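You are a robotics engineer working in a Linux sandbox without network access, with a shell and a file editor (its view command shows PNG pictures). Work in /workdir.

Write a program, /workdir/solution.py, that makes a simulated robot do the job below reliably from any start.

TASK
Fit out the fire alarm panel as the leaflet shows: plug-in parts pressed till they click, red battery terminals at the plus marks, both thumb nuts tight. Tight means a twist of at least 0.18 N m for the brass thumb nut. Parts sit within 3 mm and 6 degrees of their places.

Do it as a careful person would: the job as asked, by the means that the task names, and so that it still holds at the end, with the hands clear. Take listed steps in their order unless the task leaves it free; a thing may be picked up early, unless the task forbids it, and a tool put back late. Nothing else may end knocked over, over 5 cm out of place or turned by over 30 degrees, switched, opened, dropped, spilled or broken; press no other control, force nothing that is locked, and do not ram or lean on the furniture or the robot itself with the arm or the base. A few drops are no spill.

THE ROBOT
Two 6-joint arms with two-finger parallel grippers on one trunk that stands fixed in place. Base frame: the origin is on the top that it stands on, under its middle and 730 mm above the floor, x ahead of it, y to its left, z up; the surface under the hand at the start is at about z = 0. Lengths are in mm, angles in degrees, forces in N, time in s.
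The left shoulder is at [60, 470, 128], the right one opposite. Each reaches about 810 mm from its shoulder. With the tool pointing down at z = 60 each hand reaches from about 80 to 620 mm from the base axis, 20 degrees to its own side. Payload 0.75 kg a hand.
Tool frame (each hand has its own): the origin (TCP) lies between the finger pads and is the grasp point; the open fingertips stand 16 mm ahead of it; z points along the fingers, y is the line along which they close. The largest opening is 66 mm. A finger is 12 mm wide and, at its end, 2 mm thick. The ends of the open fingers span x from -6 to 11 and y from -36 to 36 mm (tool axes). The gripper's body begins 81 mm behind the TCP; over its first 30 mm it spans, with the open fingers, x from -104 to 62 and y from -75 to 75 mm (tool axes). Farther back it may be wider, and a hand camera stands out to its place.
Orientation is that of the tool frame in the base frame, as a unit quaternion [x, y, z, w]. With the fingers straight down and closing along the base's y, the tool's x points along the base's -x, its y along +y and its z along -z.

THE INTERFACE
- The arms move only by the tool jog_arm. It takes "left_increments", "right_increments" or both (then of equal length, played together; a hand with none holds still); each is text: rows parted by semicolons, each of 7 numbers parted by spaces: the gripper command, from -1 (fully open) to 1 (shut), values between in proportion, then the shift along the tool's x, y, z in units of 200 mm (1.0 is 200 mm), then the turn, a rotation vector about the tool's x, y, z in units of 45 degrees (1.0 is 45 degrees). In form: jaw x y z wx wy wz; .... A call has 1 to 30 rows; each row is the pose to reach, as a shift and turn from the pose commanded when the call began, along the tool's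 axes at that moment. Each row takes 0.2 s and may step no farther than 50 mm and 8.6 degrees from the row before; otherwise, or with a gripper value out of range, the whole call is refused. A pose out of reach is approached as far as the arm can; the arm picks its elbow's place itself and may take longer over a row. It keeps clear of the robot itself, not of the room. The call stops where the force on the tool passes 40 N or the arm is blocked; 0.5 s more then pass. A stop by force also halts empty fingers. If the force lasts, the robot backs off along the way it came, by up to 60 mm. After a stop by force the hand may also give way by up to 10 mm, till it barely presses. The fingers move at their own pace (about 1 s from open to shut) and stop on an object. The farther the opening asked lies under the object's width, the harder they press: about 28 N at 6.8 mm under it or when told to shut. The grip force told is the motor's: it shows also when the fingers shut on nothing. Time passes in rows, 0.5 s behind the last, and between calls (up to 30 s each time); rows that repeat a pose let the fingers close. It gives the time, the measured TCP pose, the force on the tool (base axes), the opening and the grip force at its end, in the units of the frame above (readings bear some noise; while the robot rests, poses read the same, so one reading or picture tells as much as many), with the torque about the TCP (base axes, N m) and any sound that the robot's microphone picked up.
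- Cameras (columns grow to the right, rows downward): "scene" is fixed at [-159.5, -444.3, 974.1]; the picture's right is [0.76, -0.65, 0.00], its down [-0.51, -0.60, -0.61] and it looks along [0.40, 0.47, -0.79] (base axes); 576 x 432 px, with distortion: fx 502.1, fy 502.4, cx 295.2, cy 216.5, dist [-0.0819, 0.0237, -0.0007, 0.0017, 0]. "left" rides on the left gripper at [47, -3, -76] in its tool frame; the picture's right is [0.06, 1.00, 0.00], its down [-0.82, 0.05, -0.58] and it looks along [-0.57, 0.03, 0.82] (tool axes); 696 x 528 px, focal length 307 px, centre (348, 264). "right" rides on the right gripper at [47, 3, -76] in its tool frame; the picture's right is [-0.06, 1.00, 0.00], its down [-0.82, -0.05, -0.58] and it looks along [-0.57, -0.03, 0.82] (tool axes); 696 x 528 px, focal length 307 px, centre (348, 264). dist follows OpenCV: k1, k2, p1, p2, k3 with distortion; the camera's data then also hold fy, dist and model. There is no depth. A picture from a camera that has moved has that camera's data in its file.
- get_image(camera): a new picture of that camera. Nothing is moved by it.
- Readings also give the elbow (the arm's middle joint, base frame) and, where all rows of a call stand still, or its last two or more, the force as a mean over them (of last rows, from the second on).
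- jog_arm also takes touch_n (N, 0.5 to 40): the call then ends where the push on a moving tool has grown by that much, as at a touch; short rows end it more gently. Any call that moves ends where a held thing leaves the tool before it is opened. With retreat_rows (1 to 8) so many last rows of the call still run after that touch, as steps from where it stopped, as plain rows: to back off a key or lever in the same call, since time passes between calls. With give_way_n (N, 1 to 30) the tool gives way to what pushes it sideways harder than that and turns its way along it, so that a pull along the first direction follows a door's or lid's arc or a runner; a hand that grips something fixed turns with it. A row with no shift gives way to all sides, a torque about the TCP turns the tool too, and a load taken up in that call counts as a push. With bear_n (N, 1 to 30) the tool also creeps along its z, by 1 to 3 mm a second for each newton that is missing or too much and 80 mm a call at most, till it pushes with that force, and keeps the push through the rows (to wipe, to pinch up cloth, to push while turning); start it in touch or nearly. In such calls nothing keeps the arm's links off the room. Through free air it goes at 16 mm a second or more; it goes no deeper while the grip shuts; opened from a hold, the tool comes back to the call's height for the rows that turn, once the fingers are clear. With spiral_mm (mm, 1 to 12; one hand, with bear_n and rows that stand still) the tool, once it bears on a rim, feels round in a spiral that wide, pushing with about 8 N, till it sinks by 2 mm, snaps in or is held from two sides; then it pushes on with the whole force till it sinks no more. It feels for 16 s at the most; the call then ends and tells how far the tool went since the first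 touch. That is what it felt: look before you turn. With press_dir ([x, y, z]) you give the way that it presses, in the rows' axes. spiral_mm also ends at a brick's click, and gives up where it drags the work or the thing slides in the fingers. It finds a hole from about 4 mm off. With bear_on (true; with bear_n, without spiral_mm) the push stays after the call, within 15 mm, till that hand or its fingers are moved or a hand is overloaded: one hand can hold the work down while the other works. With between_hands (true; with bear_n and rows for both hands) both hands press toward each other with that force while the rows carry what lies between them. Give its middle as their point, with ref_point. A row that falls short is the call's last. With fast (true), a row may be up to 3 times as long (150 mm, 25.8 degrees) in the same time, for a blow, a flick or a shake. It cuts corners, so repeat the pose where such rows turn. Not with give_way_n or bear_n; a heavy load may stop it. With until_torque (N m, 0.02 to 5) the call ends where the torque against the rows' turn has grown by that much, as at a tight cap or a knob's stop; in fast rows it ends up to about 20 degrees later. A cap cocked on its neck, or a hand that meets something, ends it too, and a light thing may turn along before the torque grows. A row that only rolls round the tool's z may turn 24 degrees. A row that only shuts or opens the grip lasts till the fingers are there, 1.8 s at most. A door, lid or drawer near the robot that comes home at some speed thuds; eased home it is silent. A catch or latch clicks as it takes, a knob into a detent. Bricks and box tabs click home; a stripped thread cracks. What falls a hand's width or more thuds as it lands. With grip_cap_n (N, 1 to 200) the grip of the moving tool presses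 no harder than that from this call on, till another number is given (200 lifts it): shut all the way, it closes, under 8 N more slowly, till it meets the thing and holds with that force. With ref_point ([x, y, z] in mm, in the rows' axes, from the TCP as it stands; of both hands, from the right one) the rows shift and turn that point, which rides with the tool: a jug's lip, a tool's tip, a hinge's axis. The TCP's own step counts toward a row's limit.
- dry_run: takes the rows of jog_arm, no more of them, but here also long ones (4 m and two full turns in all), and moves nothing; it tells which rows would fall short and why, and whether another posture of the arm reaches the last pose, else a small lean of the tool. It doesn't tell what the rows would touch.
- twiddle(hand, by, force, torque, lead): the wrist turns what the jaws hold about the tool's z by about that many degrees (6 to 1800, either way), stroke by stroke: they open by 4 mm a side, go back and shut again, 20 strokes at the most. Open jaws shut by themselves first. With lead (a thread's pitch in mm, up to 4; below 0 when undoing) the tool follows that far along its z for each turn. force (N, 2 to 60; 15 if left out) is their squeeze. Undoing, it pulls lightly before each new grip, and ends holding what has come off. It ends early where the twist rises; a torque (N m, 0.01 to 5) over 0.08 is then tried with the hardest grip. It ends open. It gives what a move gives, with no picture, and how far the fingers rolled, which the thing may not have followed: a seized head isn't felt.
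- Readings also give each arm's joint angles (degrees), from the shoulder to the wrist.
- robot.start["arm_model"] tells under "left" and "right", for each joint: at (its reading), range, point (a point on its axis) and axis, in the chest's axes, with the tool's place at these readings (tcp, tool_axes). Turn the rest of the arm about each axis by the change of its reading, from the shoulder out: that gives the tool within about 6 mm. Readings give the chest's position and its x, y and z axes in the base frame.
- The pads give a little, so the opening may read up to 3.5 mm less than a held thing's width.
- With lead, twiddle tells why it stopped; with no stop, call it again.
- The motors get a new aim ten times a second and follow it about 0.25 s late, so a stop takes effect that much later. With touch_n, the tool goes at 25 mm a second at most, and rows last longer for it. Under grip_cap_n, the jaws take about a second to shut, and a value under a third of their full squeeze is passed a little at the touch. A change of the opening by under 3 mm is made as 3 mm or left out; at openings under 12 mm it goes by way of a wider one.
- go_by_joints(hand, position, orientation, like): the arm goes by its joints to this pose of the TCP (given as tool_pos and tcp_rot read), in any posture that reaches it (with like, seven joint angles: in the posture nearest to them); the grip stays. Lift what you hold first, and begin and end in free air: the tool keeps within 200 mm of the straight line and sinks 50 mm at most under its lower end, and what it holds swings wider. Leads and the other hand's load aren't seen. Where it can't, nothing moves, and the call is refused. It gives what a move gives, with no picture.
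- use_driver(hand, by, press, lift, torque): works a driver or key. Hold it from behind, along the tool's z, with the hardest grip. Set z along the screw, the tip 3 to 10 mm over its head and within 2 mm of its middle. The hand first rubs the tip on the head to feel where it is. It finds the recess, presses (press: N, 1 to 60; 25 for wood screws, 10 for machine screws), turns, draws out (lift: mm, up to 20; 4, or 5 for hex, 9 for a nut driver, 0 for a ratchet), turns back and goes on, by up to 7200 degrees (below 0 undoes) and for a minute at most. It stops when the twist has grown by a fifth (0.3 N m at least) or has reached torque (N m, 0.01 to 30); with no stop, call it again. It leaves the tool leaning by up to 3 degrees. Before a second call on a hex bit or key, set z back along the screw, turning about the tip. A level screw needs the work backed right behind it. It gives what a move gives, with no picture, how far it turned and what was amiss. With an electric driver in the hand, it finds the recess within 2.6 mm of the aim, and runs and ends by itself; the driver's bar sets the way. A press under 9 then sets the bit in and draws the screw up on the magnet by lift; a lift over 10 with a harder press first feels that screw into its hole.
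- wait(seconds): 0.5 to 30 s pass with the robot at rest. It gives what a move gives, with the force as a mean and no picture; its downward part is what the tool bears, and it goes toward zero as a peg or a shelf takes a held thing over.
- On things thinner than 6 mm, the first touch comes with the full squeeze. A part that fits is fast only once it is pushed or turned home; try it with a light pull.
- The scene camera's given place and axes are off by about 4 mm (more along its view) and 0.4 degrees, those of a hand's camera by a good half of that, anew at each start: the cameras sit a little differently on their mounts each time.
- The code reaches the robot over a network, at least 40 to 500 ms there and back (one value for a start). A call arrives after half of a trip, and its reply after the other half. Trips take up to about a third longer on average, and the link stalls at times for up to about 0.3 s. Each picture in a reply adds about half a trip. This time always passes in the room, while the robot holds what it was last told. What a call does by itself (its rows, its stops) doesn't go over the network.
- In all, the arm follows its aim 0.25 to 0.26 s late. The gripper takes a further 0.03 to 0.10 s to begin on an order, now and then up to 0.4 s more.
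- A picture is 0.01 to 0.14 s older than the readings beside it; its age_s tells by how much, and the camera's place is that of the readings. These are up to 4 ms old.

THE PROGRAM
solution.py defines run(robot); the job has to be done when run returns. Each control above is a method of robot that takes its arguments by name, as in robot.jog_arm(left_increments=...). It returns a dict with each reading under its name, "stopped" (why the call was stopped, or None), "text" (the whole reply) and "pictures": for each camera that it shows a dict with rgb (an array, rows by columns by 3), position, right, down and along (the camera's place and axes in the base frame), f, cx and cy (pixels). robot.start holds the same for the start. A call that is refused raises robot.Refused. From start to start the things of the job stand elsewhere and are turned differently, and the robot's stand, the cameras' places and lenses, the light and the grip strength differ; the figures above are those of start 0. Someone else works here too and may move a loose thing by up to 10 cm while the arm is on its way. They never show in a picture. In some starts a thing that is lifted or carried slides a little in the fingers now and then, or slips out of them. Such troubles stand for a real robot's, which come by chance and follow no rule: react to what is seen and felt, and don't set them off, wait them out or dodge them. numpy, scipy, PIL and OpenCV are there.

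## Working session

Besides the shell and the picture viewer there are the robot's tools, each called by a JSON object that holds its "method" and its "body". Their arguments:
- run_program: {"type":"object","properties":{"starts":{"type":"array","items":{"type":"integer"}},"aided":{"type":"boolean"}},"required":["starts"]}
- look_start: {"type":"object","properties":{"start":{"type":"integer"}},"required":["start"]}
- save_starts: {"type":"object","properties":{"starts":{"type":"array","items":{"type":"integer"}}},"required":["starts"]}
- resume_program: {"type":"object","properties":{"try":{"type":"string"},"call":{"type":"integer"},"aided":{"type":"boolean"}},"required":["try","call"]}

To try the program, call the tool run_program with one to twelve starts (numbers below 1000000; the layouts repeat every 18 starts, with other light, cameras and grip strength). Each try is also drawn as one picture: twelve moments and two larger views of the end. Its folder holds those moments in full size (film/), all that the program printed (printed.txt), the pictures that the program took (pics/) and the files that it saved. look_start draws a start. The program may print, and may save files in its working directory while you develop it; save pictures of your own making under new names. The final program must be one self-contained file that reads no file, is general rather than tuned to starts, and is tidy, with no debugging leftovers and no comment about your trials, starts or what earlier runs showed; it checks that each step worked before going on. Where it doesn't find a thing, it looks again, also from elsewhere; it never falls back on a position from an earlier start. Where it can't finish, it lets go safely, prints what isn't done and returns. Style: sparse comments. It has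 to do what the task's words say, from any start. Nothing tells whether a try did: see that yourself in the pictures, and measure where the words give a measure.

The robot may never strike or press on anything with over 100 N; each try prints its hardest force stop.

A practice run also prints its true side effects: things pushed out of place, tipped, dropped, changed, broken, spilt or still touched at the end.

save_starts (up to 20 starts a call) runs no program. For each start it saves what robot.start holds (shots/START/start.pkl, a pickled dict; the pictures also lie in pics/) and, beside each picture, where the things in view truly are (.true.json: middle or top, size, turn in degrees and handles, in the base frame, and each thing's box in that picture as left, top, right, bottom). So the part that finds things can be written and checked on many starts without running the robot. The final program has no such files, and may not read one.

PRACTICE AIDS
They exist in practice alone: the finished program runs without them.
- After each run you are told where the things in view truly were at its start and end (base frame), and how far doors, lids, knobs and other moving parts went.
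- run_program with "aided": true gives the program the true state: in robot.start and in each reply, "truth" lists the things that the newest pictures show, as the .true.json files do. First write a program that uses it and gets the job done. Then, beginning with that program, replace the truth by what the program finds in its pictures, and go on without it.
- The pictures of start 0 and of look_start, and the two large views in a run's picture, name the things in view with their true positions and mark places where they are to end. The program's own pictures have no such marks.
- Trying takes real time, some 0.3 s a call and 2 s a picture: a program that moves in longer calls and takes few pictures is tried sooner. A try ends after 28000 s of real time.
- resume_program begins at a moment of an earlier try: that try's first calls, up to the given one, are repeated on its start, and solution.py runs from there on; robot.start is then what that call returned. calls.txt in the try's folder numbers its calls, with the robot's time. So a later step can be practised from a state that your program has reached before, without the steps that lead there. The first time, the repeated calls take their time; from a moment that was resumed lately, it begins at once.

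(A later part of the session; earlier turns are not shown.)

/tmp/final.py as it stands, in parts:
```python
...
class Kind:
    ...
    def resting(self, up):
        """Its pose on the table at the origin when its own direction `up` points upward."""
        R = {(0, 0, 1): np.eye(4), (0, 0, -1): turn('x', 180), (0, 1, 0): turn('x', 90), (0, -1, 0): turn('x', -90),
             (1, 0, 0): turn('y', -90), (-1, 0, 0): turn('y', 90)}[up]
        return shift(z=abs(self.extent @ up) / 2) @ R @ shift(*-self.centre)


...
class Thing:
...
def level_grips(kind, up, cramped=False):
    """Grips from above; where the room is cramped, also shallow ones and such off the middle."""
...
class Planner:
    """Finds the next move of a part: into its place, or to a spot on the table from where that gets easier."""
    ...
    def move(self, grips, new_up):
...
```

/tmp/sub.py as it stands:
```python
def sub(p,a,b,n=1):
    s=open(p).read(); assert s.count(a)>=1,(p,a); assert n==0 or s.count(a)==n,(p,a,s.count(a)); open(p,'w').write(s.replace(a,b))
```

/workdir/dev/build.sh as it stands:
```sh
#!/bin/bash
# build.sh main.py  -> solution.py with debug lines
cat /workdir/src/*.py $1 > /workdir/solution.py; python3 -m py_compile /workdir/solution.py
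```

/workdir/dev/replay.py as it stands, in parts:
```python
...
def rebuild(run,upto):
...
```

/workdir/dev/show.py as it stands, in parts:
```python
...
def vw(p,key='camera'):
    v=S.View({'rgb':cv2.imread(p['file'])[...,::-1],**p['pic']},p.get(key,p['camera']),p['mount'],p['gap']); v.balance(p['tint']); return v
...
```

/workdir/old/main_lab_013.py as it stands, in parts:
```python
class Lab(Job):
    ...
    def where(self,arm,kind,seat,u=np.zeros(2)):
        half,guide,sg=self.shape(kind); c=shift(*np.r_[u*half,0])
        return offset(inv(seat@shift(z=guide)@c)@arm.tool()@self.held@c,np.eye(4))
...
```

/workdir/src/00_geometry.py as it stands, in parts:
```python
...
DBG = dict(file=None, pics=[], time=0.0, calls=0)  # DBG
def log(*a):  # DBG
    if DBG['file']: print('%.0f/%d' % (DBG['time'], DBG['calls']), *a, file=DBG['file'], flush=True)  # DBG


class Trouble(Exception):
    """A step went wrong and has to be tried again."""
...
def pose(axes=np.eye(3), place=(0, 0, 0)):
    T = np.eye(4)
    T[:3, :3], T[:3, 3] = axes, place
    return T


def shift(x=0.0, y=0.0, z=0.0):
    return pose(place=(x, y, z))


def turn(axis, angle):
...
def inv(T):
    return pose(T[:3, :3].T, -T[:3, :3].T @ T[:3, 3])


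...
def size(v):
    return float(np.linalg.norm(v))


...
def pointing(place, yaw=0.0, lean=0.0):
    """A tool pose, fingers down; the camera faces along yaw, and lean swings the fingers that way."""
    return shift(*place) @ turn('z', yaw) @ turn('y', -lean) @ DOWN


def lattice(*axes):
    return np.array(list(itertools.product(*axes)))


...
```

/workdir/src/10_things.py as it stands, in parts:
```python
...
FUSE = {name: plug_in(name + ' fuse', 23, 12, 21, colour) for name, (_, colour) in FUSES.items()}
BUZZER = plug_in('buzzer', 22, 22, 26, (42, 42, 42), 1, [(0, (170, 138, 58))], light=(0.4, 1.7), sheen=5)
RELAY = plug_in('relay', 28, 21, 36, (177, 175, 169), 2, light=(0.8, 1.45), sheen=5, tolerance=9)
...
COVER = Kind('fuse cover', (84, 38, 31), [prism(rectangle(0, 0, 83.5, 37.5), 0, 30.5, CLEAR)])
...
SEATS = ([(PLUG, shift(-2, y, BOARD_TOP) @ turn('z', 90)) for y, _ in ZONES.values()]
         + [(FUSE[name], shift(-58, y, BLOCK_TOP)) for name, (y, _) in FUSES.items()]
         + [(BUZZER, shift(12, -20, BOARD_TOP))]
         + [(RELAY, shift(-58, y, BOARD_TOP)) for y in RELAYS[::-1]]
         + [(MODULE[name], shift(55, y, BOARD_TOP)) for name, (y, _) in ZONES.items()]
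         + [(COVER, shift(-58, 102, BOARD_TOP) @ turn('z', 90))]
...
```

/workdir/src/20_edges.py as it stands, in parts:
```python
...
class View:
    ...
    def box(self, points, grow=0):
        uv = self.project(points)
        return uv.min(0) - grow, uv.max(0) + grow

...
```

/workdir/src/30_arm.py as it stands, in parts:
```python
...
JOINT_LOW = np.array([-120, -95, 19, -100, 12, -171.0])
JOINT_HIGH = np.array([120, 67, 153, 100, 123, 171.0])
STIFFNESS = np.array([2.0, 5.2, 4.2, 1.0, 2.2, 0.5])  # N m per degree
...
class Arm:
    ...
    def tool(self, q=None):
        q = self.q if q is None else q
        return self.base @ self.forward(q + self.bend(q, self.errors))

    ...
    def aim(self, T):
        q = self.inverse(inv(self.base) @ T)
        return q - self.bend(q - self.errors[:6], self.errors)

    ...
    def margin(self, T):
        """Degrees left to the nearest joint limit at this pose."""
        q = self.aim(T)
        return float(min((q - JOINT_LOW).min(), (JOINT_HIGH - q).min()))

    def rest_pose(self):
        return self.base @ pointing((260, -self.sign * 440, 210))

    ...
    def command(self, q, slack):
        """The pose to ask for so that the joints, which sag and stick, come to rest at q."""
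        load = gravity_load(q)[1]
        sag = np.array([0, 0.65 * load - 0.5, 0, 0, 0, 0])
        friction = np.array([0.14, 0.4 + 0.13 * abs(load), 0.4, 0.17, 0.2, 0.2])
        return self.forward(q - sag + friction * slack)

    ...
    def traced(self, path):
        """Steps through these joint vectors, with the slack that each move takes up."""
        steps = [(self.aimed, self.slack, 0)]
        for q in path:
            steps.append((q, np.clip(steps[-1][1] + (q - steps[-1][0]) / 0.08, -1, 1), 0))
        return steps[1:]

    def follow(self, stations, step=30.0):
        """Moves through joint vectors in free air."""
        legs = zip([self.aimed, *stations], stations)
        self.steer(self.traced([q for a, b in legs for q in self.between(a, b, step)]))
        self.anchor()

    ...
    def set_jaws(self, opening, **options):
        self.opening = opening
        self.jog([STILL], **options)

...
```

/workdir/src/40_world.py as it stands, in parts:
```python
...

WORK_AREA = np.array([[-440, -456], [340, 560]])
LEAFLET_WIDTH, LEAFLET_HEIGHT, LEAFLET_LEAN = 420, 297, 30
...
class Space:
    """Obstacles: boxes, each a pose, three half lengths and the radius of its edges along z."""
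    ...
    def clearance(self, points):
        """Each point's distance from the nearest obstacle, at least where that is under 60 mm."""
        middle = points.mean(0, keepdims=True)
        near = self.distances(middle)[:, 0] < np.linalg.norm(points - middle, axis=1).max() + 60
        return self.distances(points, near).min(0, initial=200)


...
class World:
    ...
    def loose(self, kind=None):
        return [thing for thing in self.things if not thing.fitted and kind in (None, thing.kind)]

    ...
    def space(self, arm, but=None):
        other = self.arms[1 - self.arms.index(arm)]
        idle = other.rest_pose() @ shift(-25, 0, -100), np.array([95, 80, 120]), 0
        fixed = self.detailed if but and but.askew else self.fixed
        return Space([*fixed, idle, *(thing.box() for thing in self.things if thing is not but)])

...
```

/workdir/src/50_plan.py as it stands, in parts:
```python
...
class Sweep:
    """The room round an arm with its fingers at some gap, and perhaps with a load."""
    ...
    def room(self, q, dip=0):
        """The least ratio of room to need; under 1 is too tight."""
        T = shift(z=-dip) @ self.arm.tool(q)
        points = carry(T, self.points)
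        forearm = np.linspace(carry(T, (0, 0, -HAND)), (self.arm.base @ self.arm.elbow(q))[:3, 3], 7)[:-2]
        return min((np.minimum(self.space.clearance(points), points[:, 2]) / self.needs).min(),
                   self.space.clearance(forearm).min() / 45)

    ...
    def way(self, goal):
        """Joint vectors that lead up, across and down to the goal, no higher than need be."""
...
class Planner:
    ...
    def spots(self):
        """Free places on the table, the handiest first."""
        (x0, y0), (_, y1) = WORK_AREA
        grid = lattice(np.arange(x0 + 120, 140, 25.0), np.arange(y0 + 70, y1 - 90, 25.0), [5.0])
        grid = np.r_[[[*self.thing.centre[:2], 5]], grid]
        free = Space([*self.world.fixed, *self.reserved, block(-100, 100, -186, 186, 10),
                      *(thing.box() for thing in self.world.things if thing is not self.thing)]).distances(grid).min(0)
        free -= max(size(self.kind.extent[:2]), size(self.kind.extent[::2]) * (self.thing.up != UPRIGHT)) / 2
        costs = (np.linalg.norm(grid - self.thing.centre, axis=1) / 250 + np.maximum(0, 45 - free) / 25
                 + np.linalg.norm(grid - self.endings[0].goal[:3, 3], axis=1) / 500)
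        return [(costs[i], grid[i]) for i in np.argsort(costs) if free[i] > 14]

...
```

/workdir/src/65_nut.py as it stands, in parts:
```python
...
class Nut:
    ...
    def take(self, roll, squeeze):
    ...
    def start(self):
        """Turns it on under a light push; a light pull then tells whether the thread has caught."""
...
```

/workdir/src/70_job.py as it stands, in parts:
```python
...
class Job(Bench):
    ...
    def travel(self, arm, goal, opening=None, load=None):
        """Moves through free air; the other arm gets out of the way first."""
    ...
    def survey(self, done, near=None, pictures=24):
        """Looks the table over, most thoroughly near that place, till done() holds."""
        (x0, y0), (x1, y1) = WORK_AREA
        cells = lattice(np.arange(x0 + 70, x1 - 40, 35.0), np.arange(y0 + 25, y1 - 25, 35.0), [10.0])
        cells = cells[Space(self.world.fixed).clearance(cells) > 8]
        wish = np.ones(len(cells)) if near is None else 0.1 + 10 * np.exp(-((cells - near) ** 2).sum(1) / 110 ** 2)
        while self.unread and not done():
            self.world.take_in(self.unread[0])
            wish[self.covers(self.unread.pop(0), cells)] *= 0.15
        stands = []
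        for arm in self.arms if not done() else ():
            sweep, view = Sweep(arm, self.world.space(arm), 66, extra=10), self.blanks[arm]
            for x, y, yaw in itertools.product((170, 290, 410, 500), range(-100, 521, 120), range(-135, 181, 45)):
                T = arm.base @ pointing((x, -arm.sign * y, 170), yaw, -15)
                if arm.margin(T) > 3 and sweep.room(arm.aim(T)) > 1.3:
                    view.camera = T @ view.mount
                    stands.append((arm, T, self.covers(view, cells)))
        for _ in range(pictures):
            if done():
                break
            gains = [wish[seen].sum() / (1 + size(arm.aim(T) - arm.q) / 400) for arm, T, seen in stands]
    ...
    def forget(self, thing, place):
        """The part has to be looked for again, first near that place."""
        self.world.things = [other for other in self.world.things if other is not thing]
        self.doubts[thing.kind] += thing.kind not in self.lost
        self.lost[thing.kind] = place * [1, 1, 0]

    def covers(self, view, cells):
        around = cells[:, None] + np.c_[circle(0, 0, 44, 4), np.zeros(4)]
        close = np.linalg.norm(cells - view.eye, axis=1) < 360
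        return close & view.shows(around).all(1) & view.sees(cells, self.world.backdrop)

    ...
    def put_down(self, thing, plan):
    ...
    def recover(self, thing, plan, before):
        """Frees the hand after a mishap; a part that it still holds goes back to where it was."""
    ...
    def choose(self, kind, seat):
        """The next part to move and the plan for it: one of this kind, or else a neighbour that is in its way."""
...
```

```bash
cd /workdir; export OMP_NUM_THREADS=1 OPENBLAS_NUM_THREADS=1; python3 - <<'E'
import sys; sys.path.insert(0,'dev')
from sub import sub
sub('src/40_world.py','[[-440, -456], [340, 560]]','[[-470, -456], [340, 560]]')
sub('src/50_plan.py','np.arange(x0 + 120, 140, 25.0)','np.arange(x0 + 150, 140, 25.0)')
sub('src/30_arm.py','JOINT_HIGH = np.array([120,','JOINT_HIGH = np.array([150,')
sub('src/70_job.py','np.arange(x0 + 70, x1 - 40, 35.0)','np.arange(x0 + 30, x1 - 40, 35.0)')
sub('src/70_job.py','''        wish = np.ones(len(cells)) if near is None else 0.1 + 10 * np.exp(-((cells - near) ** 2).sum(1) / 110 ** 2)
''','''        wish = np.where(cells[:, 0] < x0 + 90, 0.1, 1)
        if near is not None:
            wish = 0.1 + 10 * np.exp(-((cells - near) ** 2).sum(1) / 110 ** 2)
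''')
sub('src/70_job.py','itertools.product((170, 290, 410, 500), range(-100, 521, 120), range(-135, 181, 45))','lattice((50, 170, 290, 410, 500), range(-100, 521, 120), range(-135, 181, 45))')
E
grep -n "def lattice" -A4 src/00_geometry.py; grep -n "def pointing" -A6 src/00_geometry.py; cat dev/fake.py; dev/build.sh dev/main_lab.py
cat > /tmp/t_cov.py <<'E'
import sys; sys.path.insert(0,'/workdir/dev')
from replay import *
import time
j,w,D=rebuild('022_start1876',720)
p=[p for p in D['pics']]
views={}
for a in j.arms:
    v=vw([x for x in p if x['side']==a.side][3]); v.arm=a; views[a]=v
j.blanks=views; j.unread=[]
(x0,y0),(x1,y1)=WORK_AREA
cells = lattice(np.arange(x0 + 30, x1 - 40, 35.0), np.arange(y0 + 25, y1 - 25, 35.0), [10.0])
ok=Space(w.fixed).clearance(cells) > 8
cnt=np.zeros(len(cells)); t=time.time(); n=0
for arm in j.arms:
    sweep, view = Sweep(arm, w.space(arm), 66, extra=10), views[arm]
    for x, y, yaw in lattice((50, 170, 290, 410, 500), range(-100, 521, 120), range(-135, 181, 45)):
        T = arm.base @ pointing((x, -arm.sign * y, 170), yaw, -15)
        if arm.margin(T) > 3 and sweep.room(arm.aim(T)) > 1.3:
            view.camera = T @ view.mount; cnt+=j.covers(view,cells); n+=1
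print(n,time.time()-t)
g=np.where(ok,np.minimum(cnt,9),-1).reshape(len(set(cells[:,0])),-1) if cells[0,0]==cells[1,0] else None
for r in g[::-1]: print(''.join('#' if c<0 else '%d'%c for c in r[::-1]))
# can the buzzer be fetched from far places?
for X,Y in [(-428,-187),(-450,-100),(-450,200),(-440,320),(-400,-330),(-455,0),(300,300),(290,-300),(-200,520)]:
    res=[]
    for yaw in (0,50,100,150):
        th=Thing(BUZZER,shift(X,Y)@turn('z',yaw)@BUZZER.resting((0,1,0))); w.things=[t for t in w.things if t.kind is not BUZZER]+[th]
        th2,pl=j.choose(BUZZER,dict(SEATS)[BUZZER]); res.append(pl and (pl.arm.side[0],round(pl.cost,1),th2.kind.name[:3]))
    print(X,Y,res)
E
python3 /tmp/t_cov.py
```

```text
84:def lattice(*axes):
85-    return np.array(list(itertools.product(*axes)))
86-
87-
88-CUBE = lattice(*[(-1, 1)] * 3)
79:def pointing(place, yaw=0.0, lean=0.0):
80-    """A tool pose, fingers down; the camera faces along yaw, and lean swings the fingers that way."""
81-    return shift(*place) @ turn('z', yaw) @ turn('y', -lean) @ DOWN
82-
83-
84-def lattice(*axes):
85-    return np.array(list(itertools.product(*axes)))
# ideal kinematic stand-in for code-path smoke tests (no pictures)
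import sys; sys.path.insert(0,'/workdir/dev')
from t_plan import *
class Fake:
    class Refused(Exception): pass
    def __init__(s,start): s.start=start; s.r=dict(start); s.t=0; s.width=0; s.n=0; s.T={}
    def bind(s,arms):
        s.arms={a.side:a for a in arms}
        for a in arms: a.q=a.aim(a.rest_pose()); a.anchor(); s.T[a.side]=a.forward(a.q); a.robot=s
    def reply(s,side,jaw,text=''):
        a=s.arms[side]; T=s.T[side]; s.n+=1
        s.r.update({side+'_tool_pos':list(T[:3,3]),side+'_tcp_rot':list(Rotation.from_matrix(T[:3,:3]).as_quat()),side+'_joint angles':list(np.insert(a.inverse(T),2,0)),side+'_finger_gap':max(33*(1-jaw),s.width-1),'time_s':s.t,'text':text})
        return dict(s.r)
    def jog_arm(s,left_increments=None,right_increments=None,**k):
        side='left' if left_increments else 'right'; rows=np.array([r.split() for r in (left_increments or right_increments).split(';')],float)
        assert len(rows)<=30; P=[np.eye(4)]+[nudge(np.eye(4),np.r_[r[1:4]*200,r[4:]*45]) for r in rows]
        for a,b in zip(P,P[1:]): d=offset(b,a); assert size(d[:3])<50 and (size(d[3:])<8.6 or (size(d[:3])<0.01 and size(d[3:])<24)),d
        s.T[side]=s.T[side]@P[-1]; s.t+=0.2*len(rows)+0.8
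        return s.reply(side,rows[-1,0])
    def twiddle(s,hand,**k): return s.reply(hand,0,'tight')
def fake_job(cls,s):
    b,w=bench_of(s); r=Fake(b.robot.start); j=cls(r); j.calibration.values=b.calibration.values; j.calibration.publish(); r.bind(j.arms)
    w.arms=j.arms; j.world=w; S.Arm.command=lambda self,q,slack: self.forward(q)
    return j,r
253 0.9798438549041748
46757743############44545332
66999954############36766563
99999999############99999977
99999999############99999999
99999999############99999999
99999999######99999999999999
9999999999##########99999999
9999999999##########99999999
9999999999##########99999999
9999999999##########99999999
9999999999##########99999999
9999999999##########99999999
9999999999999999999999999999
9999999999999999999999999999
9999999999999999999999999999
###999999999999999999999999#
####9999999999999999999999##
#####999999999999999999999##
#####999999999##999999999###
#####999999999###999999997##
####6899999999###999999996##
0#334779898873##056889786333
-428 -187 [('r', np.float64(3.3), 'buz'), ('r', np.float64(2.6), 'buz'), ('r', np.float64(1.3), 'buz'), ('r', np.float64(1.1), 'buz')]
-450 -100 [('r', np.float64(2.4), 'buz'), ('r', np.float64(1.5), 'buz'), ('r', np.float64(1.9), 'buz'), ('r', np.float64(1.7), 'buz')]
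-450 200 [('l', np.float64(2.1), 'buz'), ('l', np.float64(2.5), 'buz'), ('l', np.float64(2.6), 'buz'), ('l', np.float64(2.2), 'buz')]
-440 320 [('l', np.float64(2.6), 'buz'), ('l', np.float64(3.0), 'buz'), ('l', np.float64(3.6), 'buz'), ('l', np.float64(3.5), 'buz')]
-400 -330 [('r', np.float64(3.0), 'buz'), ('r', np.float64(3.0), 'buz'), ('r', np.float64(4.0), 'buz'), ('r', np.float64(1.9), 'buz')]
-455 0 [('r', np.float64(7.1), 'buz'), None, ('r', np.float64(5.8), 'buz'), ('r', np.float64(8.4), 'buz')]
300 300 [None, None, None, None]
290 -300 [('r', np.float64(6.3), 'buz'), None, None, ('r', np.float64(5.6), 'buz')]
-200 520 [('l', np.float64(3.0), 'yel'), ('l', np.float64(3.6), 'buz'), ('l', np.float64(3.0), 'yel'), ('l', np.float64(7.6), 'buz')]
```

```bash
cd /workdir; cat > dev/main_cover.py <<'E'


def rig(robot):
    dice = np.random.default_rng(int(abs(robot.start['left_tool_pos'][0] * 1000 + robot.start['right_tool_pos'][1] * 10)))
    bring, fit, state = Job.bring, Job.fit, dict(cover=4, far=True)
    def tossing(job, thing, plan, height):
        arm = plan.arm
        if thing.kind is not COVER or not plan.final or not state['cover']: return bring(job, thing, plan, height)
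        state['cover'] -= 1; thing.pose = arm.tool() @ job.held
        path = Sweep(arm, job.world.space(arm, thing), arm.gap, Thing(thing.kind, job.held).box(), 5).way(shift(z=height) @ plan.goal @ inv(job.held))
        over = np.array([(np.abs(arm.tool(q)[:2, 3]) < [115, 180]).all() for q in path])
        pool = np.flatnonzero(over if (state['cover'] < 2 or dice.random() < 0.3) else ~over)
        pool = pool[(pool > 1) & (pool < len(path) - 2)]
        i = int(dice.choice(pool)) if len(pool) else len(path) // 2
        steps = arm.traced(path[:i + 3]); poses = [arm.ordered] + [arm.command(q, s) for q, s, _ in steps]
        arm.follow(path[:max(i - 2, 1)]); arm.opening = 66
        try: arm.follow(path[max(i - 2, 1):i + 2])
        except Trouble: pass
        arm.set_jaws(0)
        log('TOSSED', thing.kind.name, arm.tool()[:3, 3])
        raise Trouble('tossed')
    def fitting(job, kind, seat):
        if kind is BUZZER and state['far']:
            state['far'] = False
            thing = job.world.loose(BUZZER)[0]; planner = Planner(job.world, thing, seat)
            far = [(0, np.array([x, y, 5.0])) for x, y in zip(dice.uniform(-445, -390, 30), dice.uniform(-330, 330, 30))]
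            planner.spots = lambda: [f for f in far if Space(job.world.fixed).clearance(f[1][None])[0] > 25]
            planner.onward = lambda T: 0
            plan = planner.move(list(level_grips(kind, thing.up)), thing.up)
            if plan:
                try:
                    job.take(thing, plan); job.put_down(thing, plan); log('FLUNG', plan.goal[:3, 3])
                    job.travel(plan.arm, plan.arm.rest_pose(), 66); job.forget(thing, np.array([-150.0, 100, 0]))
                except Trouble as t:
                    log('TROUBLE fling', t); job.recover(thing, plan, thing.pose)
        return fit(job, kind, seat)
    Job.bring, Job.fit, Job.tighten = tossing, fitting, lambda job: None


whole = run
def run(robot):
    DBG['file']=open('log.txt','w'); DBG['limit']=2200
    try:
        import traceback
        rig(robot)
        SEATS_ALL=SEATS[:]; keep=[s for s in SEATS if s[0] in (BUZZER, RELAY, COVER) or s[0] in FUSE.values()]
        Job.open_seats=lambda job: [(k, T) for k, T in keep if all(size(t.pose[:3, 3] - T[:3, 3]) > 1 for t in (job.world.things if job.world else ()) if t.fitted)]
        whole(robot)
    except BaseException: log(traceback.format_exc()); print(traceback.format_exc()[-300:])
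    finally:
        print('time %.0f'%DBG['time'])
        DBG.pop('file').close(); DBG['file']=None; DBG.pop('last',None); DBG.pop('askew',None); pickle.dump(DBG,open('dbg.pkl','wb'))
E
dev/build.sh dev/main_cover.py
```

```text
(no output)
```

{"method": "run_program", "body": {"starts": [1818,1819,1820,1821,1822,1823,1824,1825,1826,1827]}}

```text
start 1818: the program ran to its end; ended at 2202 s after 856 calls; force stops 0; side effects: fp guard is still touched; picture: runs/023_start1818/film.png
truly, at the start (base frame, mm): standby battery middle [426.0, -213.0, 29.0], turned -86.0 degrees; standby battery middle [438.0, -320.0, 29.0], turned 113.0 degrees; red clamp bar middle [335.0, -272.0, 5.0], turned -78.0 degrees; red zone module middle [250.0, 251.0, 9.0], turned -86.0 degrees; green terminal plug middle [123.0, 151.0, 8.0], turned -147.0 degrees; yellow zone module middle [202.0, 421.0, 9.0], turned 10.0 degrees; green terminal plug middle [225.0, 95.0, 8.0], turned 14.0 degrees; green zone module middle [424.0, 292.0, 9.0], turned 109.0 degrees; green terminal plug middle [182.0, 168.0, 8.0], turned 94.0 degrees; blue zone module middle [361.0, 490.0, 9.0], turned 147.0 degrees; green terminal plug middle [201.0, 50.0, 8.0], turned -13.0 degrees; orange fuse middle [492.0, 273.0, 6.0], turned -148.0 degrees; brown fuse middle [333.0, 308.0, 6.0], turned 118.0 degrees; white relay middle [288.0, 320.0, 11.0], turned 90.0 degrees; white relay middle [582.0, 315.0, 11.0], turned -14.0 degrees; black buzzer middle [244.0, 181.0, 11.0], turned -77.0 degrees
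truly, at the end (base frame, mm): standby battery middle [426.0, -213.0, 29.0], turned -86.0 degrees; standby battery middle [438.0, -320.0, 29.0], turned 113.0 degrees; red clamp bar middle [335.0, -272.0, 5.0], turned -78.0 degrees; red zone module middle [250.0, 251.0, 9.0], turned -86.0 degrees; green terminal plug middle [123.0, 151.0, 8.0], turned -147.0 degrees; yellow zone module middle [202.0, 421.0, 9.0], turned 10.0 degrees; green terminal plug middle [219.0, 96.0, 8.0], turned 15.0 degrees; green zone module middle [424.0, 292.0, 9.0], turned 109.0 degrees; green terminal plug middle [182.0, 168.0, 8.0], turned 94.0 degrees; blue zone module middle [361.0, 490.0, 9.0], turned 147.0 degrees; green terminal plug middle [199.0, 57.0, 8.0], turned -5.0 degrees; purple fuse middle [332.0, 180.0, 26.0], turned -90.0 degrees; orange fuse middle [332.0, 152.0, 26.0], turned 90.0 degrees; brown fuse middle [332.0, 124.0, 26.0], turned 90.0 degrees; white relay middle [332.0, 37.0, 28.0], turned 90.0 degrees; white relay middle [332.0, 78.0, 28.0], turned 90.0 degrees
Trying again because tossed.
Trying again because tossed.
Trying again because tossed.
Trying again because tossed.
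Trying again because the fuse cover does not go into its place.
Trying again because the fuse cover does not go into its place.
Trying again because the fuse cover does not go into its place.
Trying again because the fuse cover is not where it was.
Trying again because the fuse cover is not where it was.
Trying again because the fuse cover sits badly in the fingers.
Trying again because the fuse cover does not go into its place.
Trying again because the fuse cover sits badly in the fingers.
Trying again because the fuse cover does not go into its place.
^^^^^^^^^^^^^^^^^^^^^^^^^^^^^^^^^^^^^^^^^^^^^^^^^^^^^^^^^^^^^^^^^^^^^^^^^^^^^^^
  File "solution.py", line 1080, in jog
    if DBG['time'] > DBG.get('limit', 1e9): raise SystemExit('time limit')  # DBG
                                            ^^^^^^^^^^^^^^^^^^^^^^^^^^^^^^
SystemExit: time limit

time 2202

start 1819: the program ran to its end; ended at 1374 s after 504 calls; force stops 0; side effects: none; picture: runs/023_start1819/film.png
truly, at the start (base frame, mm): standby battery middle [441.0, -256.0, 29.0], turned 136.0 degrees; standby battery middle [270.0, -269.0, 29.0], turned 30.0 degrees; red clamp bar middle [355.0, -316.0, 5.0], turned 99.0 degrees; red zone module middle [506.0, 342.0, 9.0], turned 133.0 degrees; green terminal plug middle [258.0, 201.0, 8.0], turned -83.0 degrees; yellow zone module middle [438.0, 247.0, 9.0], turned -121.0 degrees; green terminal plug middle [251.0, 75.0, 8.0], turned -121.0 degrees; green zone module middle [179.0, 335.0, 9.0], turned -172.0 degrees; blue zone module middle [186.0, 181.0, 9.0], turned -57.0 degrees; green terminal plug middle [209.0, -56.0, 8.0], turned 30.0 degrees; orange fuse middle [275.0, 334.0, 6.0], turned 114.0 degrees; brown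 fuse middle [259.0, 397.0, 6.0], turned 9.0 degrees; white relay middle [533.0, 270.0, 11.0], turned 35.0 degrees; white relay middle [322.0, 227.0, 11.0], turned -36.0 degrees; black buzzer middle [487.0, 182.0, 11.0], turned -36.0 degrees; clear fuse cover middle [105.0, -148.0, 15.0], turned 109.0 degrees
truly, at the end (base frame, mm): standby battery middle [441.0, -256.0, 29.0], turned 136.0 degrees; standby battery middle [270.0, -269.0, 29.0], turned 30.0 degrees; red clamp bar middle [355.0, -316.0, 5.0], turned 99.0 degrees; red zone module middle [506.0, 342.0, 9.0], turned 133.0 degrees; green terminal plug middle [258.0, 201.0, 8.0], turned -83.0 degrees; yellow zone module middle [438.0, 247.0, 9.0], turned -121.0 degrees; green terminal plug middle [244.0, 38.0, 8.0], turned -172.0 degrees; green zone module middle [179.0, 335.0, 9.0], turned -172.0 degrees; green terminal plug middle [143.0, -6.0, 8.0], turned -165.0 degrees; blue zone module middle [186.0, 181.0, 9.0], turned -57.0 degrees; green terminal plug middle [209.0, -56.0, 8.0], turned 30.0 degrees; purple fuse middle [332.0, 130.0, 26.0], turned -89.0 degrees; orange fuse middle [332.0, 102.0, 26.0], turned 90.0 degrees; brown fuse middle [332.0, 74.0, 26.0], turned -89.0 degrees; white relay middle [332.0, 28.0, 28.0], turned 90.0 degrees; white relay middle [332.0, -13.0, 28.0], turned 90.0 degrees
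Trying again because tossed.
Trying again because tossed.
Trying again because tossed.
Trying again because the fuse cover is not where it was.
Stopped because the fuse cover was not found. Not done: fit the fuse cover; tighten the thumb nuts.
time 1374

start 1820: the program ran to its end; ended at 1494 s after 553 calls; force stops 0; side effects: none; picture: runs/023_start1820/film.png
truly, at the start (base frame, mm): standby battery middle [448.0, -240.0, 29.0], turned -176.0 degrees; standby battery middle [545.0, -307.0, 29.0], turned 49.0 degrees; red clamp bar middle [378.0, -338.0, 5.0], turned 85.0 degrees; red zone module middle [158.0, 26.0, 9.0], turned -82.0 degrees; green terminal plug middle [242.0, 144.0, 11.0], turned -105.0 degrees; yellow zone module middle [222.0, 207.0, 9.0], turned -112.0 degrees; green terminal plug middle [223.0, 50.0, 8.0], turned 140.0 degrees; green zone module middle [498.0, 363.0, 9.0], turned 0.0 degrees; green terminal plug middle [212.0, -35.0, 8.0], turned 175.0 degrees; blue zone module middle [240.0, 388.0, 9.0], turned -36.0 degrees; green terminal plug middle [230.0, -84.0, 8.0], turned 120.0 degrees; purple fuse middle [331.0, 259.0, 6.0], turned 69.0 degrees; orange fuse middle [416.0, 256.0, 6.0], turned -173.0 degrees; brown fuse middle [384.0, 363.0, 6.0], turned -105.0 degrees; white relay middle [480.0, 281.0, 11.0], turned 85.0 degrees; white relay middle [183.0, 311.0, 11.0], turned 94.0 degrees
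truly, at the end (base frame, mm): standby battery middle [448.0, -240.0, 29.0], turned -176.0 degrees; standby battery middle [545.0, -307.0, 29.0], turned 49.0 degrees; red clamp bar middle [378.0, -338.0, 5.0], turned 85.0 degrees; red zone module middle [157.0, 24.0, 9.0], turned -81.0 degrees; green terminal plug middle [242.0, 144.0, 11.0], turned -105.0 degrees; yellow zone module middle [222.0, 207.0, 9.0], turned -112.0 degrees; green terminal plug middle [213.0, 49.0, 8.0], turned 125.0 degrees; green terminal plug middle [210.0, -43.0, 8.0], turned -168.0 degrees; green terminal plug middle [229.0, -101.0, 8.0], turned 106.0 degrees; purple fuse middle [332.0, 130.0, 26.0], turned 89.0 degrees; orange fuse middle [332.0, 102.0, 26.0], turned -90.0 degrees; brown fuse middle [332.0, 74.0, 26.0], turned 90.0 degrees; white relay middle [332.0, -13.0, 28.0], turned 90.0 degrees; white relay middle [332.0, 28.0, 28.0], turned 90.0 degrees; black buzzer middle [402.0, -20.0, 23.0], turned 142.0 degrees; clear fuse cover middle [332.0, 102.0, 25.0], turned -91.0 degrees
Trying again because tossed.
Trying again because tossed.
Trying again because the right arm was stopped in row 17 (right hand): the held thing left the tool; the commanded pose is now the measured one.
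Trying again because tossed.
Trying again because tossed.
The panel is fitted out.
time 1493

start 1821: the program ran to its end; ended at 1763 s after 694 calls; force stops 0; side effects: none; picture: runs/023_start1821/film.png
truly, at the start (base frame, mm): standby battery middle [406.0, -231.0, 29.0], turned -134.0 degrees; standby battery middle [537.0, -284.0, 29.0], turned -154.0 degrees; red clamp bar middle [214.0, -263.0, 5.0], turned -86.0 degrees; red zone module middle [399.0, 232.0, 9.0], turned -146.0 degrees; green terminal plug middle [129.0, 191.0, 8.0], turned -15.0 degrees; yellow zone module middle [484.0, 274.0, 9.0], turned -149.0 degrees; green terminal plug middle [219.0, 29.0, 8.0], turned 145.0 degrees; green zone module middle [397.0, 449.0, 9.0], turned 161.0 degrees; green terminal plug middle [263.0, 31.0, 8.0], turned -146.0 degrees; blue zone module middle [211.0, 232.0, 9.0], turned -65.0 degrees; green terminal plug middle [203.0, -79.0, 8.0], turned -95.0 degrees; purple fuse middle [574.0, 344.0, 6.0], turned 37.0 degrees; orange fuse middle [462.0, 347.0, 6.0], turned 132.0 degrees; brown fuse middle [296.0, 363.0, 6.0], turned -61.0 degrees; white relay middle [318.0, 293.0, 11.0], turned -165.0 degrees; white relay middle [204.0, 315.0, 11.0], turned -84.0 degrees
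truly, at the end (base frame, mm): standby battery middle [406.0, -231.0, 29.0], turned -134.0 degrees; standby battery middle [537.0, -284.0, 29.0], turned -154.0 degrees; red clamp bar middle [214.0, -263.0, 5.0], turned -86.0 degrees; red zone module middle [399.0, 232.0, 9.0], turned -146.0 degrees; green terminal plug middle [129.0, 191.0, 8.0], turned -15.0 degrees; yellow zone module middle [484.0, 274.0, 9.0], turned -149.0 degrees; green terminal plug middle [218.0, 21.0, 8.0], turned 142.0 degrees; green zone module middle [397.0, 449.0, 9.0], turned 161.0 degrees; green terminal plug middle [256.0, 22.0, 8.0], turned -132.0 degrees; blue zone module middle [211.0, 232.0, 9.0], turned -65.0 degrees; green terminal plug middle [203.0, -79.0, 8.0], turned -95.0 degrees; purple fuse middle [332.0, 130.0, 26.0], turned 90.0 degrees; orange fuse middle [332.0, 102.0, 26.0], turned 90.0 degrees; brown fuse middle [332.0, 74.0, 26.0], turned -90.0 degrees; white relay middle [332.0, -13.0, 28.0], turned -90.0 degrees; white relay middle [332.0, 28.0, 28.0], turned -90.0 degrees
Trying again because tossed.
Trying again because tossed.
Trying again because the fuse cover was not gripped well.
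Trying again because the fuse cover is not where it was.
Trying again because tossed.
Trying again because tossed.
Trying again because the fuse cover is not where it was.
Trying again because the fuse cover does not go into its place.
Trying again because the fuse cover does not go into its place.
Trying again because the fuse cover does not go into its place.
Stopped because the fuse cover could not be fitted. Not done: fit the fuse cover; tighten the thumb nuts.
time 1763

start 1822: the program ran to its end; ended at 2214 s after 831 calls; force stops 0; side effects: fp guard is still touched; picture: runs/023_start1822/film.png
truly, at the start (base frame, mm): standby battery middle [418.0, -212.0, 29.0], turned -60.0 degrees; standby battery middle [405.0, -281.0, 29.0], turned -84.0 degrees; red clamp bar middle [321.0, -277.0, 5.0], turned -89.0 degrees; red zone module middle [330.0, 350.0, 9.0], turned -140.0 degrees; green terminal plug middle [129.0, 42.0, 8.0], turned 6.0 degrees; yellow zone module middle [213.0, 441.0, 9.0], turned 135.0 degrees; green terminal plug middle [79.0, 45.0, 8.0], turned 95.0 degrees; green zone module middle [230.0, 218.0, 9.0], turned 121.0 degrees; green terminal plug middle [233.0, 150.0, 8.0], turned -164.0 degrees; blue zone module middle [427.0, 339.0, 9.0], turned -3.0 degrees; green terminal plug middle [153.0, -32.0, 8.0], turned 3.0 degrees; purple fuse middle [329.0, 272.0, 6.0], turned -29.0 degrees; orange fuse middle [257.0, 316.0, 6.0], turned -127.0 degrees; brown fuse middle [490.0, 384.0, 6.0], turned 141.0 degrees; white relay middle [454.0, 248.0, 11.0], turned 111.0 degrees; white relay middle [250.0, -22.0, 11.0], turned -128.0 degrees
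truly, at the end (base frame, mm): standby battery middle [418.0, -212.0, 29.0], turned -60.0 degrees; standby battery middle [405.0, -281.0, 29.0], turned -84.0 degrees; red clamp bar middle [321.0, -277.0, 5.0], turned -89.0 degrees; red zone module middle [330.0, 350.0, 9.0], turned -140.0 degrees; green terminal plug middle [123.0, 36.0, 8.0], turned 1.0 degrees; yellow zone module middle [213.0, 441.0, 9.0], turned 135.0 degrees; green terminal plug middle [79.0, 45.0, 8.0], turned 95.0 degrees; green zone module middle [230.0, 218.0, 9.0], turned 121.0 degrees; green terminal plug middle [233.0, 153.0, 8.0], turned -164.0 degrees; blue zone module middle [427.0, 339.0, 9.0], turned -3.0 degrees; green terminal plug middle [153.0, -32.0, 8.0], turned 3.0 degrees; purple fuse middle [332.0, 130.0, 26.0], turned 91.0 degrees; orange fuse middle [332.0, 102.0, 26.0], turned -90.0 degrees; brown fuse middle [332.0, 74.0, 26.0], turned 91.0 degrees; white relay middle [332.0, 28.0, 28.0], turned 90.0 degrees; white relay middle [332.0, -13.0, 28.0], turned 90.0 degrees
Trying again because tossed.
Trying again because tossed.
Trying again because tossed.
Trying again because tossed.
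Trying again because the fuse cover does not go into its place.
Trying again because the fuse cover does not go into its place.
Trying again because the fuse cover does not go into its place.
Trying again because the fuse cover does not go into its place.
Trying again because the fuse cover does not go into its place.
Trying again because the fuse cover does not go into its place.
Trying again because the fuse cover does not go into its place.
Trying again because the fuse cover does not go into its place.
Trying again because the fuse cover sits badly in the fingers.
^^^^^^^^^^^^^^^^^^^^^^^^^^^^^^^^^^^^^^^^^^^^^^^^^^^^^^^^^^^^^^^^^^^^^^^^^^^^^^^
  File "solution.py", line 1080, in jog
    if DBG['time'] > DBG.get('limit', 1e9): raise SystemExit('time limit')  # DBG
                                            ^^^^^^^^^^^^^^^^^^^^^^^^^^^^^^
SystemExit: time limit

time 2214

start 1823: the program ran to its end; ended at 1036 s after 420 calls; force stops 0; side effects: none; picture: runs/023_start1823/film.png
truly, at the start (base frame, mm): standby battery middle [393.0, -219.0, 29.0], turned -88.0 degrees; standby battery middle [373.0, -315.0, 29.0], turned 141.0 degrees; red clamp bar middle [562.0, -330.0, 5.0], turned 8.0 degrees; red zone module middle [185.0, 348.0, 9.0], turned -83.0 degrees; green terminal plug middle [259.0, 132.0, 8.0], turned -9.0 degrees; yellow zone module middle [410.0, 258.0, 9.0], turned 172.0 degrees; green terminal plug middle [210.0, 104.0, 8.0], turned -8.0 degrees; green zone module middle [294.0, 255.0, 9.0], turned -93.0 degrees; green terminal plug middle [245.0, -122.0, 8.0], turned -14.0 degrees; blue zone module middle [98.0, 94.0, 9.0], turned 99.0 degrees; green terminal plug middle [173.0, -4.0, 8.0], turned 140.0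 degrees; purple fuse middle [381.0, 384.0, 6.0], turned 37.0 degrees; orange fuse middle [103.0, 252.0, 6.0], turned 107.0 degrees; brown fuse middle [517.0, 258.0, 6.0], turned -146.0 degrees; white relay middle [457.0, 333.0, 11.0], turned -103.0 degrees; white relay middle [513.0, -75.0, 11.0], turned 98.0 degrees
truly, at the end (base frame, mm): standby battery middle [393.0, -219.0, 29.0], turned -88.0 degrees; standby battery middle [373.0, -315.0, 29.0], turned 141.0 degrees; red clamp bar middle [562.0, -330.0, 5.0], turned 8.0 degrees; red zone module middle [185.0, 348.0, 9.0], turned -83.0 degrees; green terminal plug middle [259.0, 132.0, 8.0], turned -9.0 degrees; yellow zone module middle [410.0, 258.0, 9.0], turned 172.0 degrees; green terminal plug middle [210.0, 104.0, 8.0], turned -8.0 degrees; green zone module middle [294.0, 255.0, 9.0], turned -93.0 degrees; green terminal plug middle [245.0, -122.0, 8.0], turned -14.0 degrees; blue zone module middle [98.0, 94.0, 9.0], turned 99.0 degrees; green terminal plug middle [173.0, -4.0, 8.0], turned 140.0 degrees; purple fuse middle [332.0, 130.0, 26.0], turned 90.0 degrees; orange fuse middle [332.0, 102.0, 26.0], turned -90.0 degrees; brown fuse middle [332.0, 74.0, 26.0], turned 90.0 degrees; white relay middle [332.0, 28.0, 28.0], turned -90.0 degrees; white relay middle [332.0, -13.0, 28.0], turned 91.0 degrees
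Trying again because the left arm was stopped in row 1 (left hand): the held thing left the tool; the commanded pose is now the measured one.
Trying again because the hand does not get to the fuse cover.
Trying again because tossed.
Trying again because tossed.
Trying again because tossed.
Trying again because tossed.
The panel is fitted out.
time 1036

start 1824: the program ran to its end; ended at 2203 s after 685 calls; force stops 0; side effects: fp guard is still touched; picture: runs/023_start1824/film.png
truly, at the start (base frame, mm): standby battery middle [371.0, -93.0, 29.0], turned -78.0 degrees; standby battery middle [357.0, -200.0, 29.0], turned 146.0 degrees; red clamp bar middle [97.0, -137.0, 5.0], turned -53.0 degrees; red zone module middle [440.0, 444.0, 9.0], turned 146.0 degrees; green terminal plug middle [83.0, 136.0, 8.0], turned -95.0 degrees; yellow zone module middle [330.0, 413.0, 9.0], turned -147.0 degrees; green zone module middle [489.0, 455.0, 9.0], turned -177.0 degrees; green terminal plug middle [175.0, 43.0, 8.0], turned -44.0 degrees; blue zone module middle [57.0, 312.0, 9.0], turned -18.0 degrees; green terminal plug middle [137.0, 93.0, 8.0], turned 165.0 degrees; purple fuse middle [242.0, 519.0, 6.0], turned -106.0 degrees; orange fuse middle [248.0, 383.0, 6.0], turned -177.0 degrees; brown fuse middle [155.0, 359.0, 6.0], turned 41.0 degrees; white relay middle [306.0, 570.0, 11.0], turned 113.0 degrees; white relay middle [254.0, 439.0, 11.0], turned 134.0 degrees; black buzzer middle [462.0, 230.0, 11.0], turned 1.0 degrees
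truly, at the end (base frame, mm): standby battery middle [371.0, -93.0, 29.0], turned -78.0 degrees; standby battery middle [357.0, -200.0, 29.0], turned 146.0 degrees; red clamp bar middle [97.0, -137.0, 5.0], turned -53.0 degrees; red zone module middle [440.0, 444.0, 9.0], turned 146.0 degrees; green terminal plug middle [83.0, 136.0, 8.0], turned -95.0 degrees; yellow zone module middle [330.0, 413.0, 9.0], turned -147.0 degrees; green terminal plug middle [205.0, 244.0, 8.0], turned 50.0 degrees; green zone module middle [489.0, 455.0, 9.0], turned -177.0 degrees; green terminal plug middle [171.0, 165.0, 8.0], turned -20.0 degrees; blue zone module middle [57.0, 312.0, 9.0], turned -18.0 degrees; green terminal plug middle [137.0, 93.0, 8.0], turned 165.0 degrees; orange fuse middle [282.0, 252.0, 26.0], turned -90.0 degrees; brown fuse middle [282.0, 224.0, 26.0], turned -90.0 degrees; white relay middle [282.0, 178.0, 28.0], turned -90.0 degrees; white relay middle [282.0, 137.0, 28.0], turned -90.0 degrees; black buzzer middle [352.0, 130.0, 23.0], turned 176.0 degrees
Trying again because the hand does not get to the brown fuse.
Trying again because the hand does not get to the brown fuse.
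Trying again because tossed.
No hand can take the fuse cover as it seems to lie; looking again.
Trying again because tossed.
Trying again because the fuse cover was not gripped well.
Trying again because the hand does not get to the fuse cover.
No hand can take the fuse cover as it seems to lie; looking again.
No hand can take the fuse cover as it seems to lie; looking again.
Trying again because the hand does not get to the fuse cover.
No hand can take the fuse cover as it seems to lie; looking again.
  File "solution.py", line 1113, in steer
    self.jog(rows)
    ~~~~~~~~^^^^^^
  File "solution.py", line 1080, in jog
    if DBG['time'] > DBG.get('limit', 1e9): raise SystemExit('time limit')  # DBG
                                            ^^^^^^^^^^^^^^^^^^^^^^^^^^^^^^
SystemExit: time limit

time 2202

start 1825: the program ran to its end; ended at 1841 s after 694 calls; force stops 0; side effects: none; picture: runs/023_start1825/film.png
truly, at the start (base frame, mm): standby battery middle [345.0, -257.0, 29.0], turned -174.0 degrees; standby battery middle [508.0, -326.0, 29.0], turned -92.0 degrees; red clamp bar middle [278.0, -286.0, 5.0], turned -103.0 degrees; red zone module middle [380.0, 278.0, 9.0], turned 69.0 degrees; green terminal plug middle [182.0, 60.0, 8.0], turned -103.0 degrees; yellow zone module middle [533.0, 244.0, 9.0], turned -166.0 degrees; green terminal plug middle [256.0, 91.0, 8.0], turned 8.0 degrees; green zone module middle [397.0, 409.0, 9.0], turned 171.0 degrees; green terminal plug middle [175.0, -54.0, 8.0], turned -88.0 degrees; blue zone module middle [183.0, 221.0, 9.0], turned 37.0 degrees; green terminal plug middle [276.0, -55.0, 11.0], turned -92.0 degrees; purple fuse middle [313.0, 193.0, 6.0], turned 6.0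 degrees; orange fuse middle [118.0, 153.0, 6.0], turned 65.0 degrees; brown fuse middle [525.0, 362.0, 6.0], turned 141.0 degrees; white relay middle [126.0, 101.0, 11.0], turned 7.0 degrees; white relay middle [186.0, 112.0, 11.0], turned -77.0 degrees
truly, at the end (base frame, mm): standby battery middle [345.0, -257.0, 29.0], turned -174.0 degrees; standby battery middle [508.0, -326.0, 29.0], turned -92.0 degrees; red clamp bar middle [278.0, -286.0, 5.0], turned -103.0 degrees; red zone module middle [380.0, 278.0, 9.0], turned 37.0 degrees; green terminal plug middle [182.0, 60.0, 8.0], turned -103.0 degrees; yellow zone module middle [533.0, 244.0, 9.0], turned -166.0 degrees; green terminal plug middle [256.0, 91.0, 8.0], turned 8.0 degrees; green zone module middle [397.0, 409.0, 9.0], turned 171.0 degrees; green terminal plug middle [175.0, -54.0, 8.0], turned -88.0 degrees; blue zone module middle [183.0, 221.0, 9.0], turned 37.0 degrees; green terminal plug middle [276.0, -55.0, 11.0], turned -92.0 degrees; purple fuse middle [332.0, 130.0, 26.0], turned 90.0 degrees; orange fuse middle [332.0, 102.0, 26.0], turned -89.0 degrees; brown fuse middle [332.0, 74.0, 26.0], turned 91.0 degrees; white relay middle [332.0, -13.0, 28.0], turned 89.0 degrees; white relay middle [332.0, 28.0, 28.0], turned 90.0 degrees
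Trying again because the brown fuse is not where it was.
Trying again because the brown fuse is not where it was.
Trying again because the relay is not where it was.
Trying again because tossed.
Trying again because tossed.
Trying again because tossed.
Trying again because the fuse cover is not where it was.
Trying again because the fuse cover is not where it was.
Trying again because the fuse cover was not gripped well.
Trying again because the fuse cover is not where it was.
Trying again because the fuse cover was not gripped well.
Trying again because the fuse cover was not gripped well.
Trying again because the fuse cover is not where it was.
Trying again because the fuse cover has left the fingers.
Trying again because tossed.
The panel is fitted out.
time 1841

start 1826: the program ran to its end; ended at 1884 s after 583 calls; force stops 0; side effects: none; picture: runs/023_start1826/film.png
truly, at the start (base frame, mm): standby battery middle [412.0, -268.0, 29.0], turned 26.0 degrees; standby battery middle [306.0, -355.0, 29.0], turned 6.0 degrees; red clamp bar middle [112.0, -175.0, 5.0], turned 67.0 degrees; red zone module middle [398.0, 316.0, 9.0], turned 105.0 degrees; green terminal plug middle [203.0, 128.0, 8.0], turned -2.0 degrees; yellow zone module middle [443.0, 226.0, 9.0], turned 88.0 degrees; green terminal plug middle [216.0, 42.0, 8.0], turned -94.0 degrees; green zone module middle [558.0, 288.0, 9.0], turned -171.0 degrees; green terminal plug middle [161.0, 107.0, 8.0], turned -107.0 degrees; blue zone module middle [231.0, 191.0, 9.0], turned -7.0 degrees; green terminal plug middle [152.0, -57.0, 8.0], turned -164.0 degrees; purple fuse middle [232.0, -55.0, 6.0], turned 43.0 degrees; orange fuse middle [351.0, 431.0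, 6.0], turned -106.0 degrees; brown fuse middle [204.0, 366.0, 6.0], turned -102.0 degrees; white relay middle [483.0, 315.0, 11.0], turned -123.0 degrees; white relay middle [205.0, 310.0, 11.0], turned 3.0 degrees
truly, at the end (base frame, mm): standby battery middle [412.0, -268.0, 29.0], turned 26.0 degrees; standby battery middle [306.0, -355.0, 29.0], turned 6.0 degrees; red clamp bar middle [112.0, -175.0, 5.0], turned 67.0 degrees; red zone module middle [398.0, 316.0, 9.0], turned 105.0 degrees; green terminal plug middle [203.0, 128.0, 8.0], turned -2.0 degrees; yellow zone module middle [443.0, 226.0, 9.0], turned 88.0 degrees; green zone module middle [558.0, 288.0, 9.0], turned -171.0 degrees; green terminal plug middle [161.0, 107.0, 8.0], turned -107.0 degrees; blue zone module middle [231.0, 191.0, 9.0], turned -7.0 degrees; purple fuse middle [332.0, 130.0, 26.0], turned 90.0 degrees; orange fuse middle [332.0, 102.0, 26.0], turned -89.0 degrees; white relay middle [332.0, -13.0, 28.0], turned 90.0 degrees; black buzzer middle [402.0, -20.0, 23.0], turned 14.0 degrees; clear fuse cover middle [128.0, 210.0, 15.0], turned 115.0 degrees; brass thumb nut middle [233.0, -107.0, 9.0], turned 177.0 degrees; scorched bulb middle [250.0, -460.0, 20.0], turned -90.0 degrees
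Trying again because the left arm was stopped in row 7 (left hand): the held thing left the tool; the commanded pose is now the measured one.
Trying again because the purple fuse was not gripped well.
Trying again because the purple fuse is not where it was.
Trying again because the left arm was stopped in row 16 (left hand): the held thing left the tool; the commanded pose is now the measured one.
Trying again because the left arm was stopped in row 13 (left hand): the held thing left the tool; the commanded pose is now the measured one.
Trying again because tossed.
Trying again because tossed.
Stopped because the fuse cover was not found. Not done: fit the fuse cover; tighten the thumb nuts.
time 1884

start 1827: the program ran to its end; ended at 1561 s after 623 calls; force stops 0; side effects: none; picture: runs/023_start1827/film.png
truly, at the start (base frame, mm): standby battery middle [305.0, -285.0, 29.0], turned -176.0 degrees; standby battery middle [469.0, -235.0, 29.0], turned -30.0 degrees; red clamp bar middle [196.0, -290.0, 5.0], turned -25.0 degrees; red zone module middle [262.0, 354.0, 9.0], turned -41.0 degrees; green terminal plug middle [227.0, 95.0, 8.0], turned -128.0 degrees; yellow zone module middle [617.0, 412.0, 9.0], turned 136.0 degrees; green terminal plug middle [258.0, -16.0, 8.0], turned -131.0 degrees; green zone module middle [258.0, 210.0, 9.0], turned -103.0 degrees; green terminal plug middle [228.0, -89.0, 8.0], turned -171.0 degrees; blue zone module middle [62.0, 204.0, 9.0], turned -138.0 degrees; green terminal plug middle [176.0, 37.0, 8.0], turned 26.0 degrees; purple fuse middle [436.0, 196.0, 6.0], turned 93.0 degrees; brown fuse middle [152.0, 82.0, 6.0], turned 14.0 degrees; white relay middle [112.0, 131.0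, 11.0], turned -93.0 degrees; white relay middle [450.0, 248.0, 11.0], turned -142.0 degrees; black buzzer middle [485.0, 316.0, 11.0], turned 158.0 degrees
truly, at the end (base frame, mm): standby battery middle [305.0, -285.0, 29.0], turned -176.0 degrees; standby battery middle [469.0, -235.0, 29.0], turned -30.0 degrees; red clamp bar middle [196.0, -290.0, 5.0], turned -25.0 degrees; red zone module middle [262.0, 354.0, 9.0], turned -41.0 degrees; green terminal plug middle [120.0, 91.0, 8.0], turned -120.0 degrees; yellow zone module middle [617.0, 412.0, 9.0], turned 136.0 degrees; green terminal plug middle [258.0, -16.0, 8.0], turned -131.0 degrees; green zone module middle [258.0, 210.0, 9.0], turned -103.0 degrees; green terminal plug middle [228.0, -89.0, 8.0], turned -171.0 degrees; blue zone module middle [62.0, 204.0, 9.0], turned -138.0 degrees; green terminal plug middle [176.0, 37.0, 8.0], turned 26.0 degrees; purple fuse middle [332.0, 130.0, 26.0], turned 90.0 degrees; orange fuse middle [332.0, 102.0, 26.0], turned -90.0 degrees; brown fuse middle [332.0, 74.0, 26.0], turned 91.0 degrees; white relay middle [332.0, -13.0, 28.0], turned 90.0 degrees; white relay middle [332.0, 28.0, 28.0], turned 90.0 degrees
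Trying again because the purple fuse was not gripped well.
Trying again because the purple fuse is not where it was.
Trying again because tossed.
Trying again because the fuse cover is not where it was.
Trying again because the fuse cover was not gripped well.
Trying again because the fuse cover is not where it was.
Trying again because the fuse cover is not where it was.
Trying again because the fuse cover was not gripped well.
Trying again because the fuse cover is not where it was.
Trying again because the fuse cover was not gripped well.
Trying again because the fuse cover was not gripped well.
Trying again because the fuse cover is not where it was.
Trying again because the fuse cover is not where it was.
Trying again because tossed.
Trying again because tossed.
Stopped because the fuse cover could not be fitted. Not done: fit the fuse cover; tighten the thumb nuts.
time 1561
```

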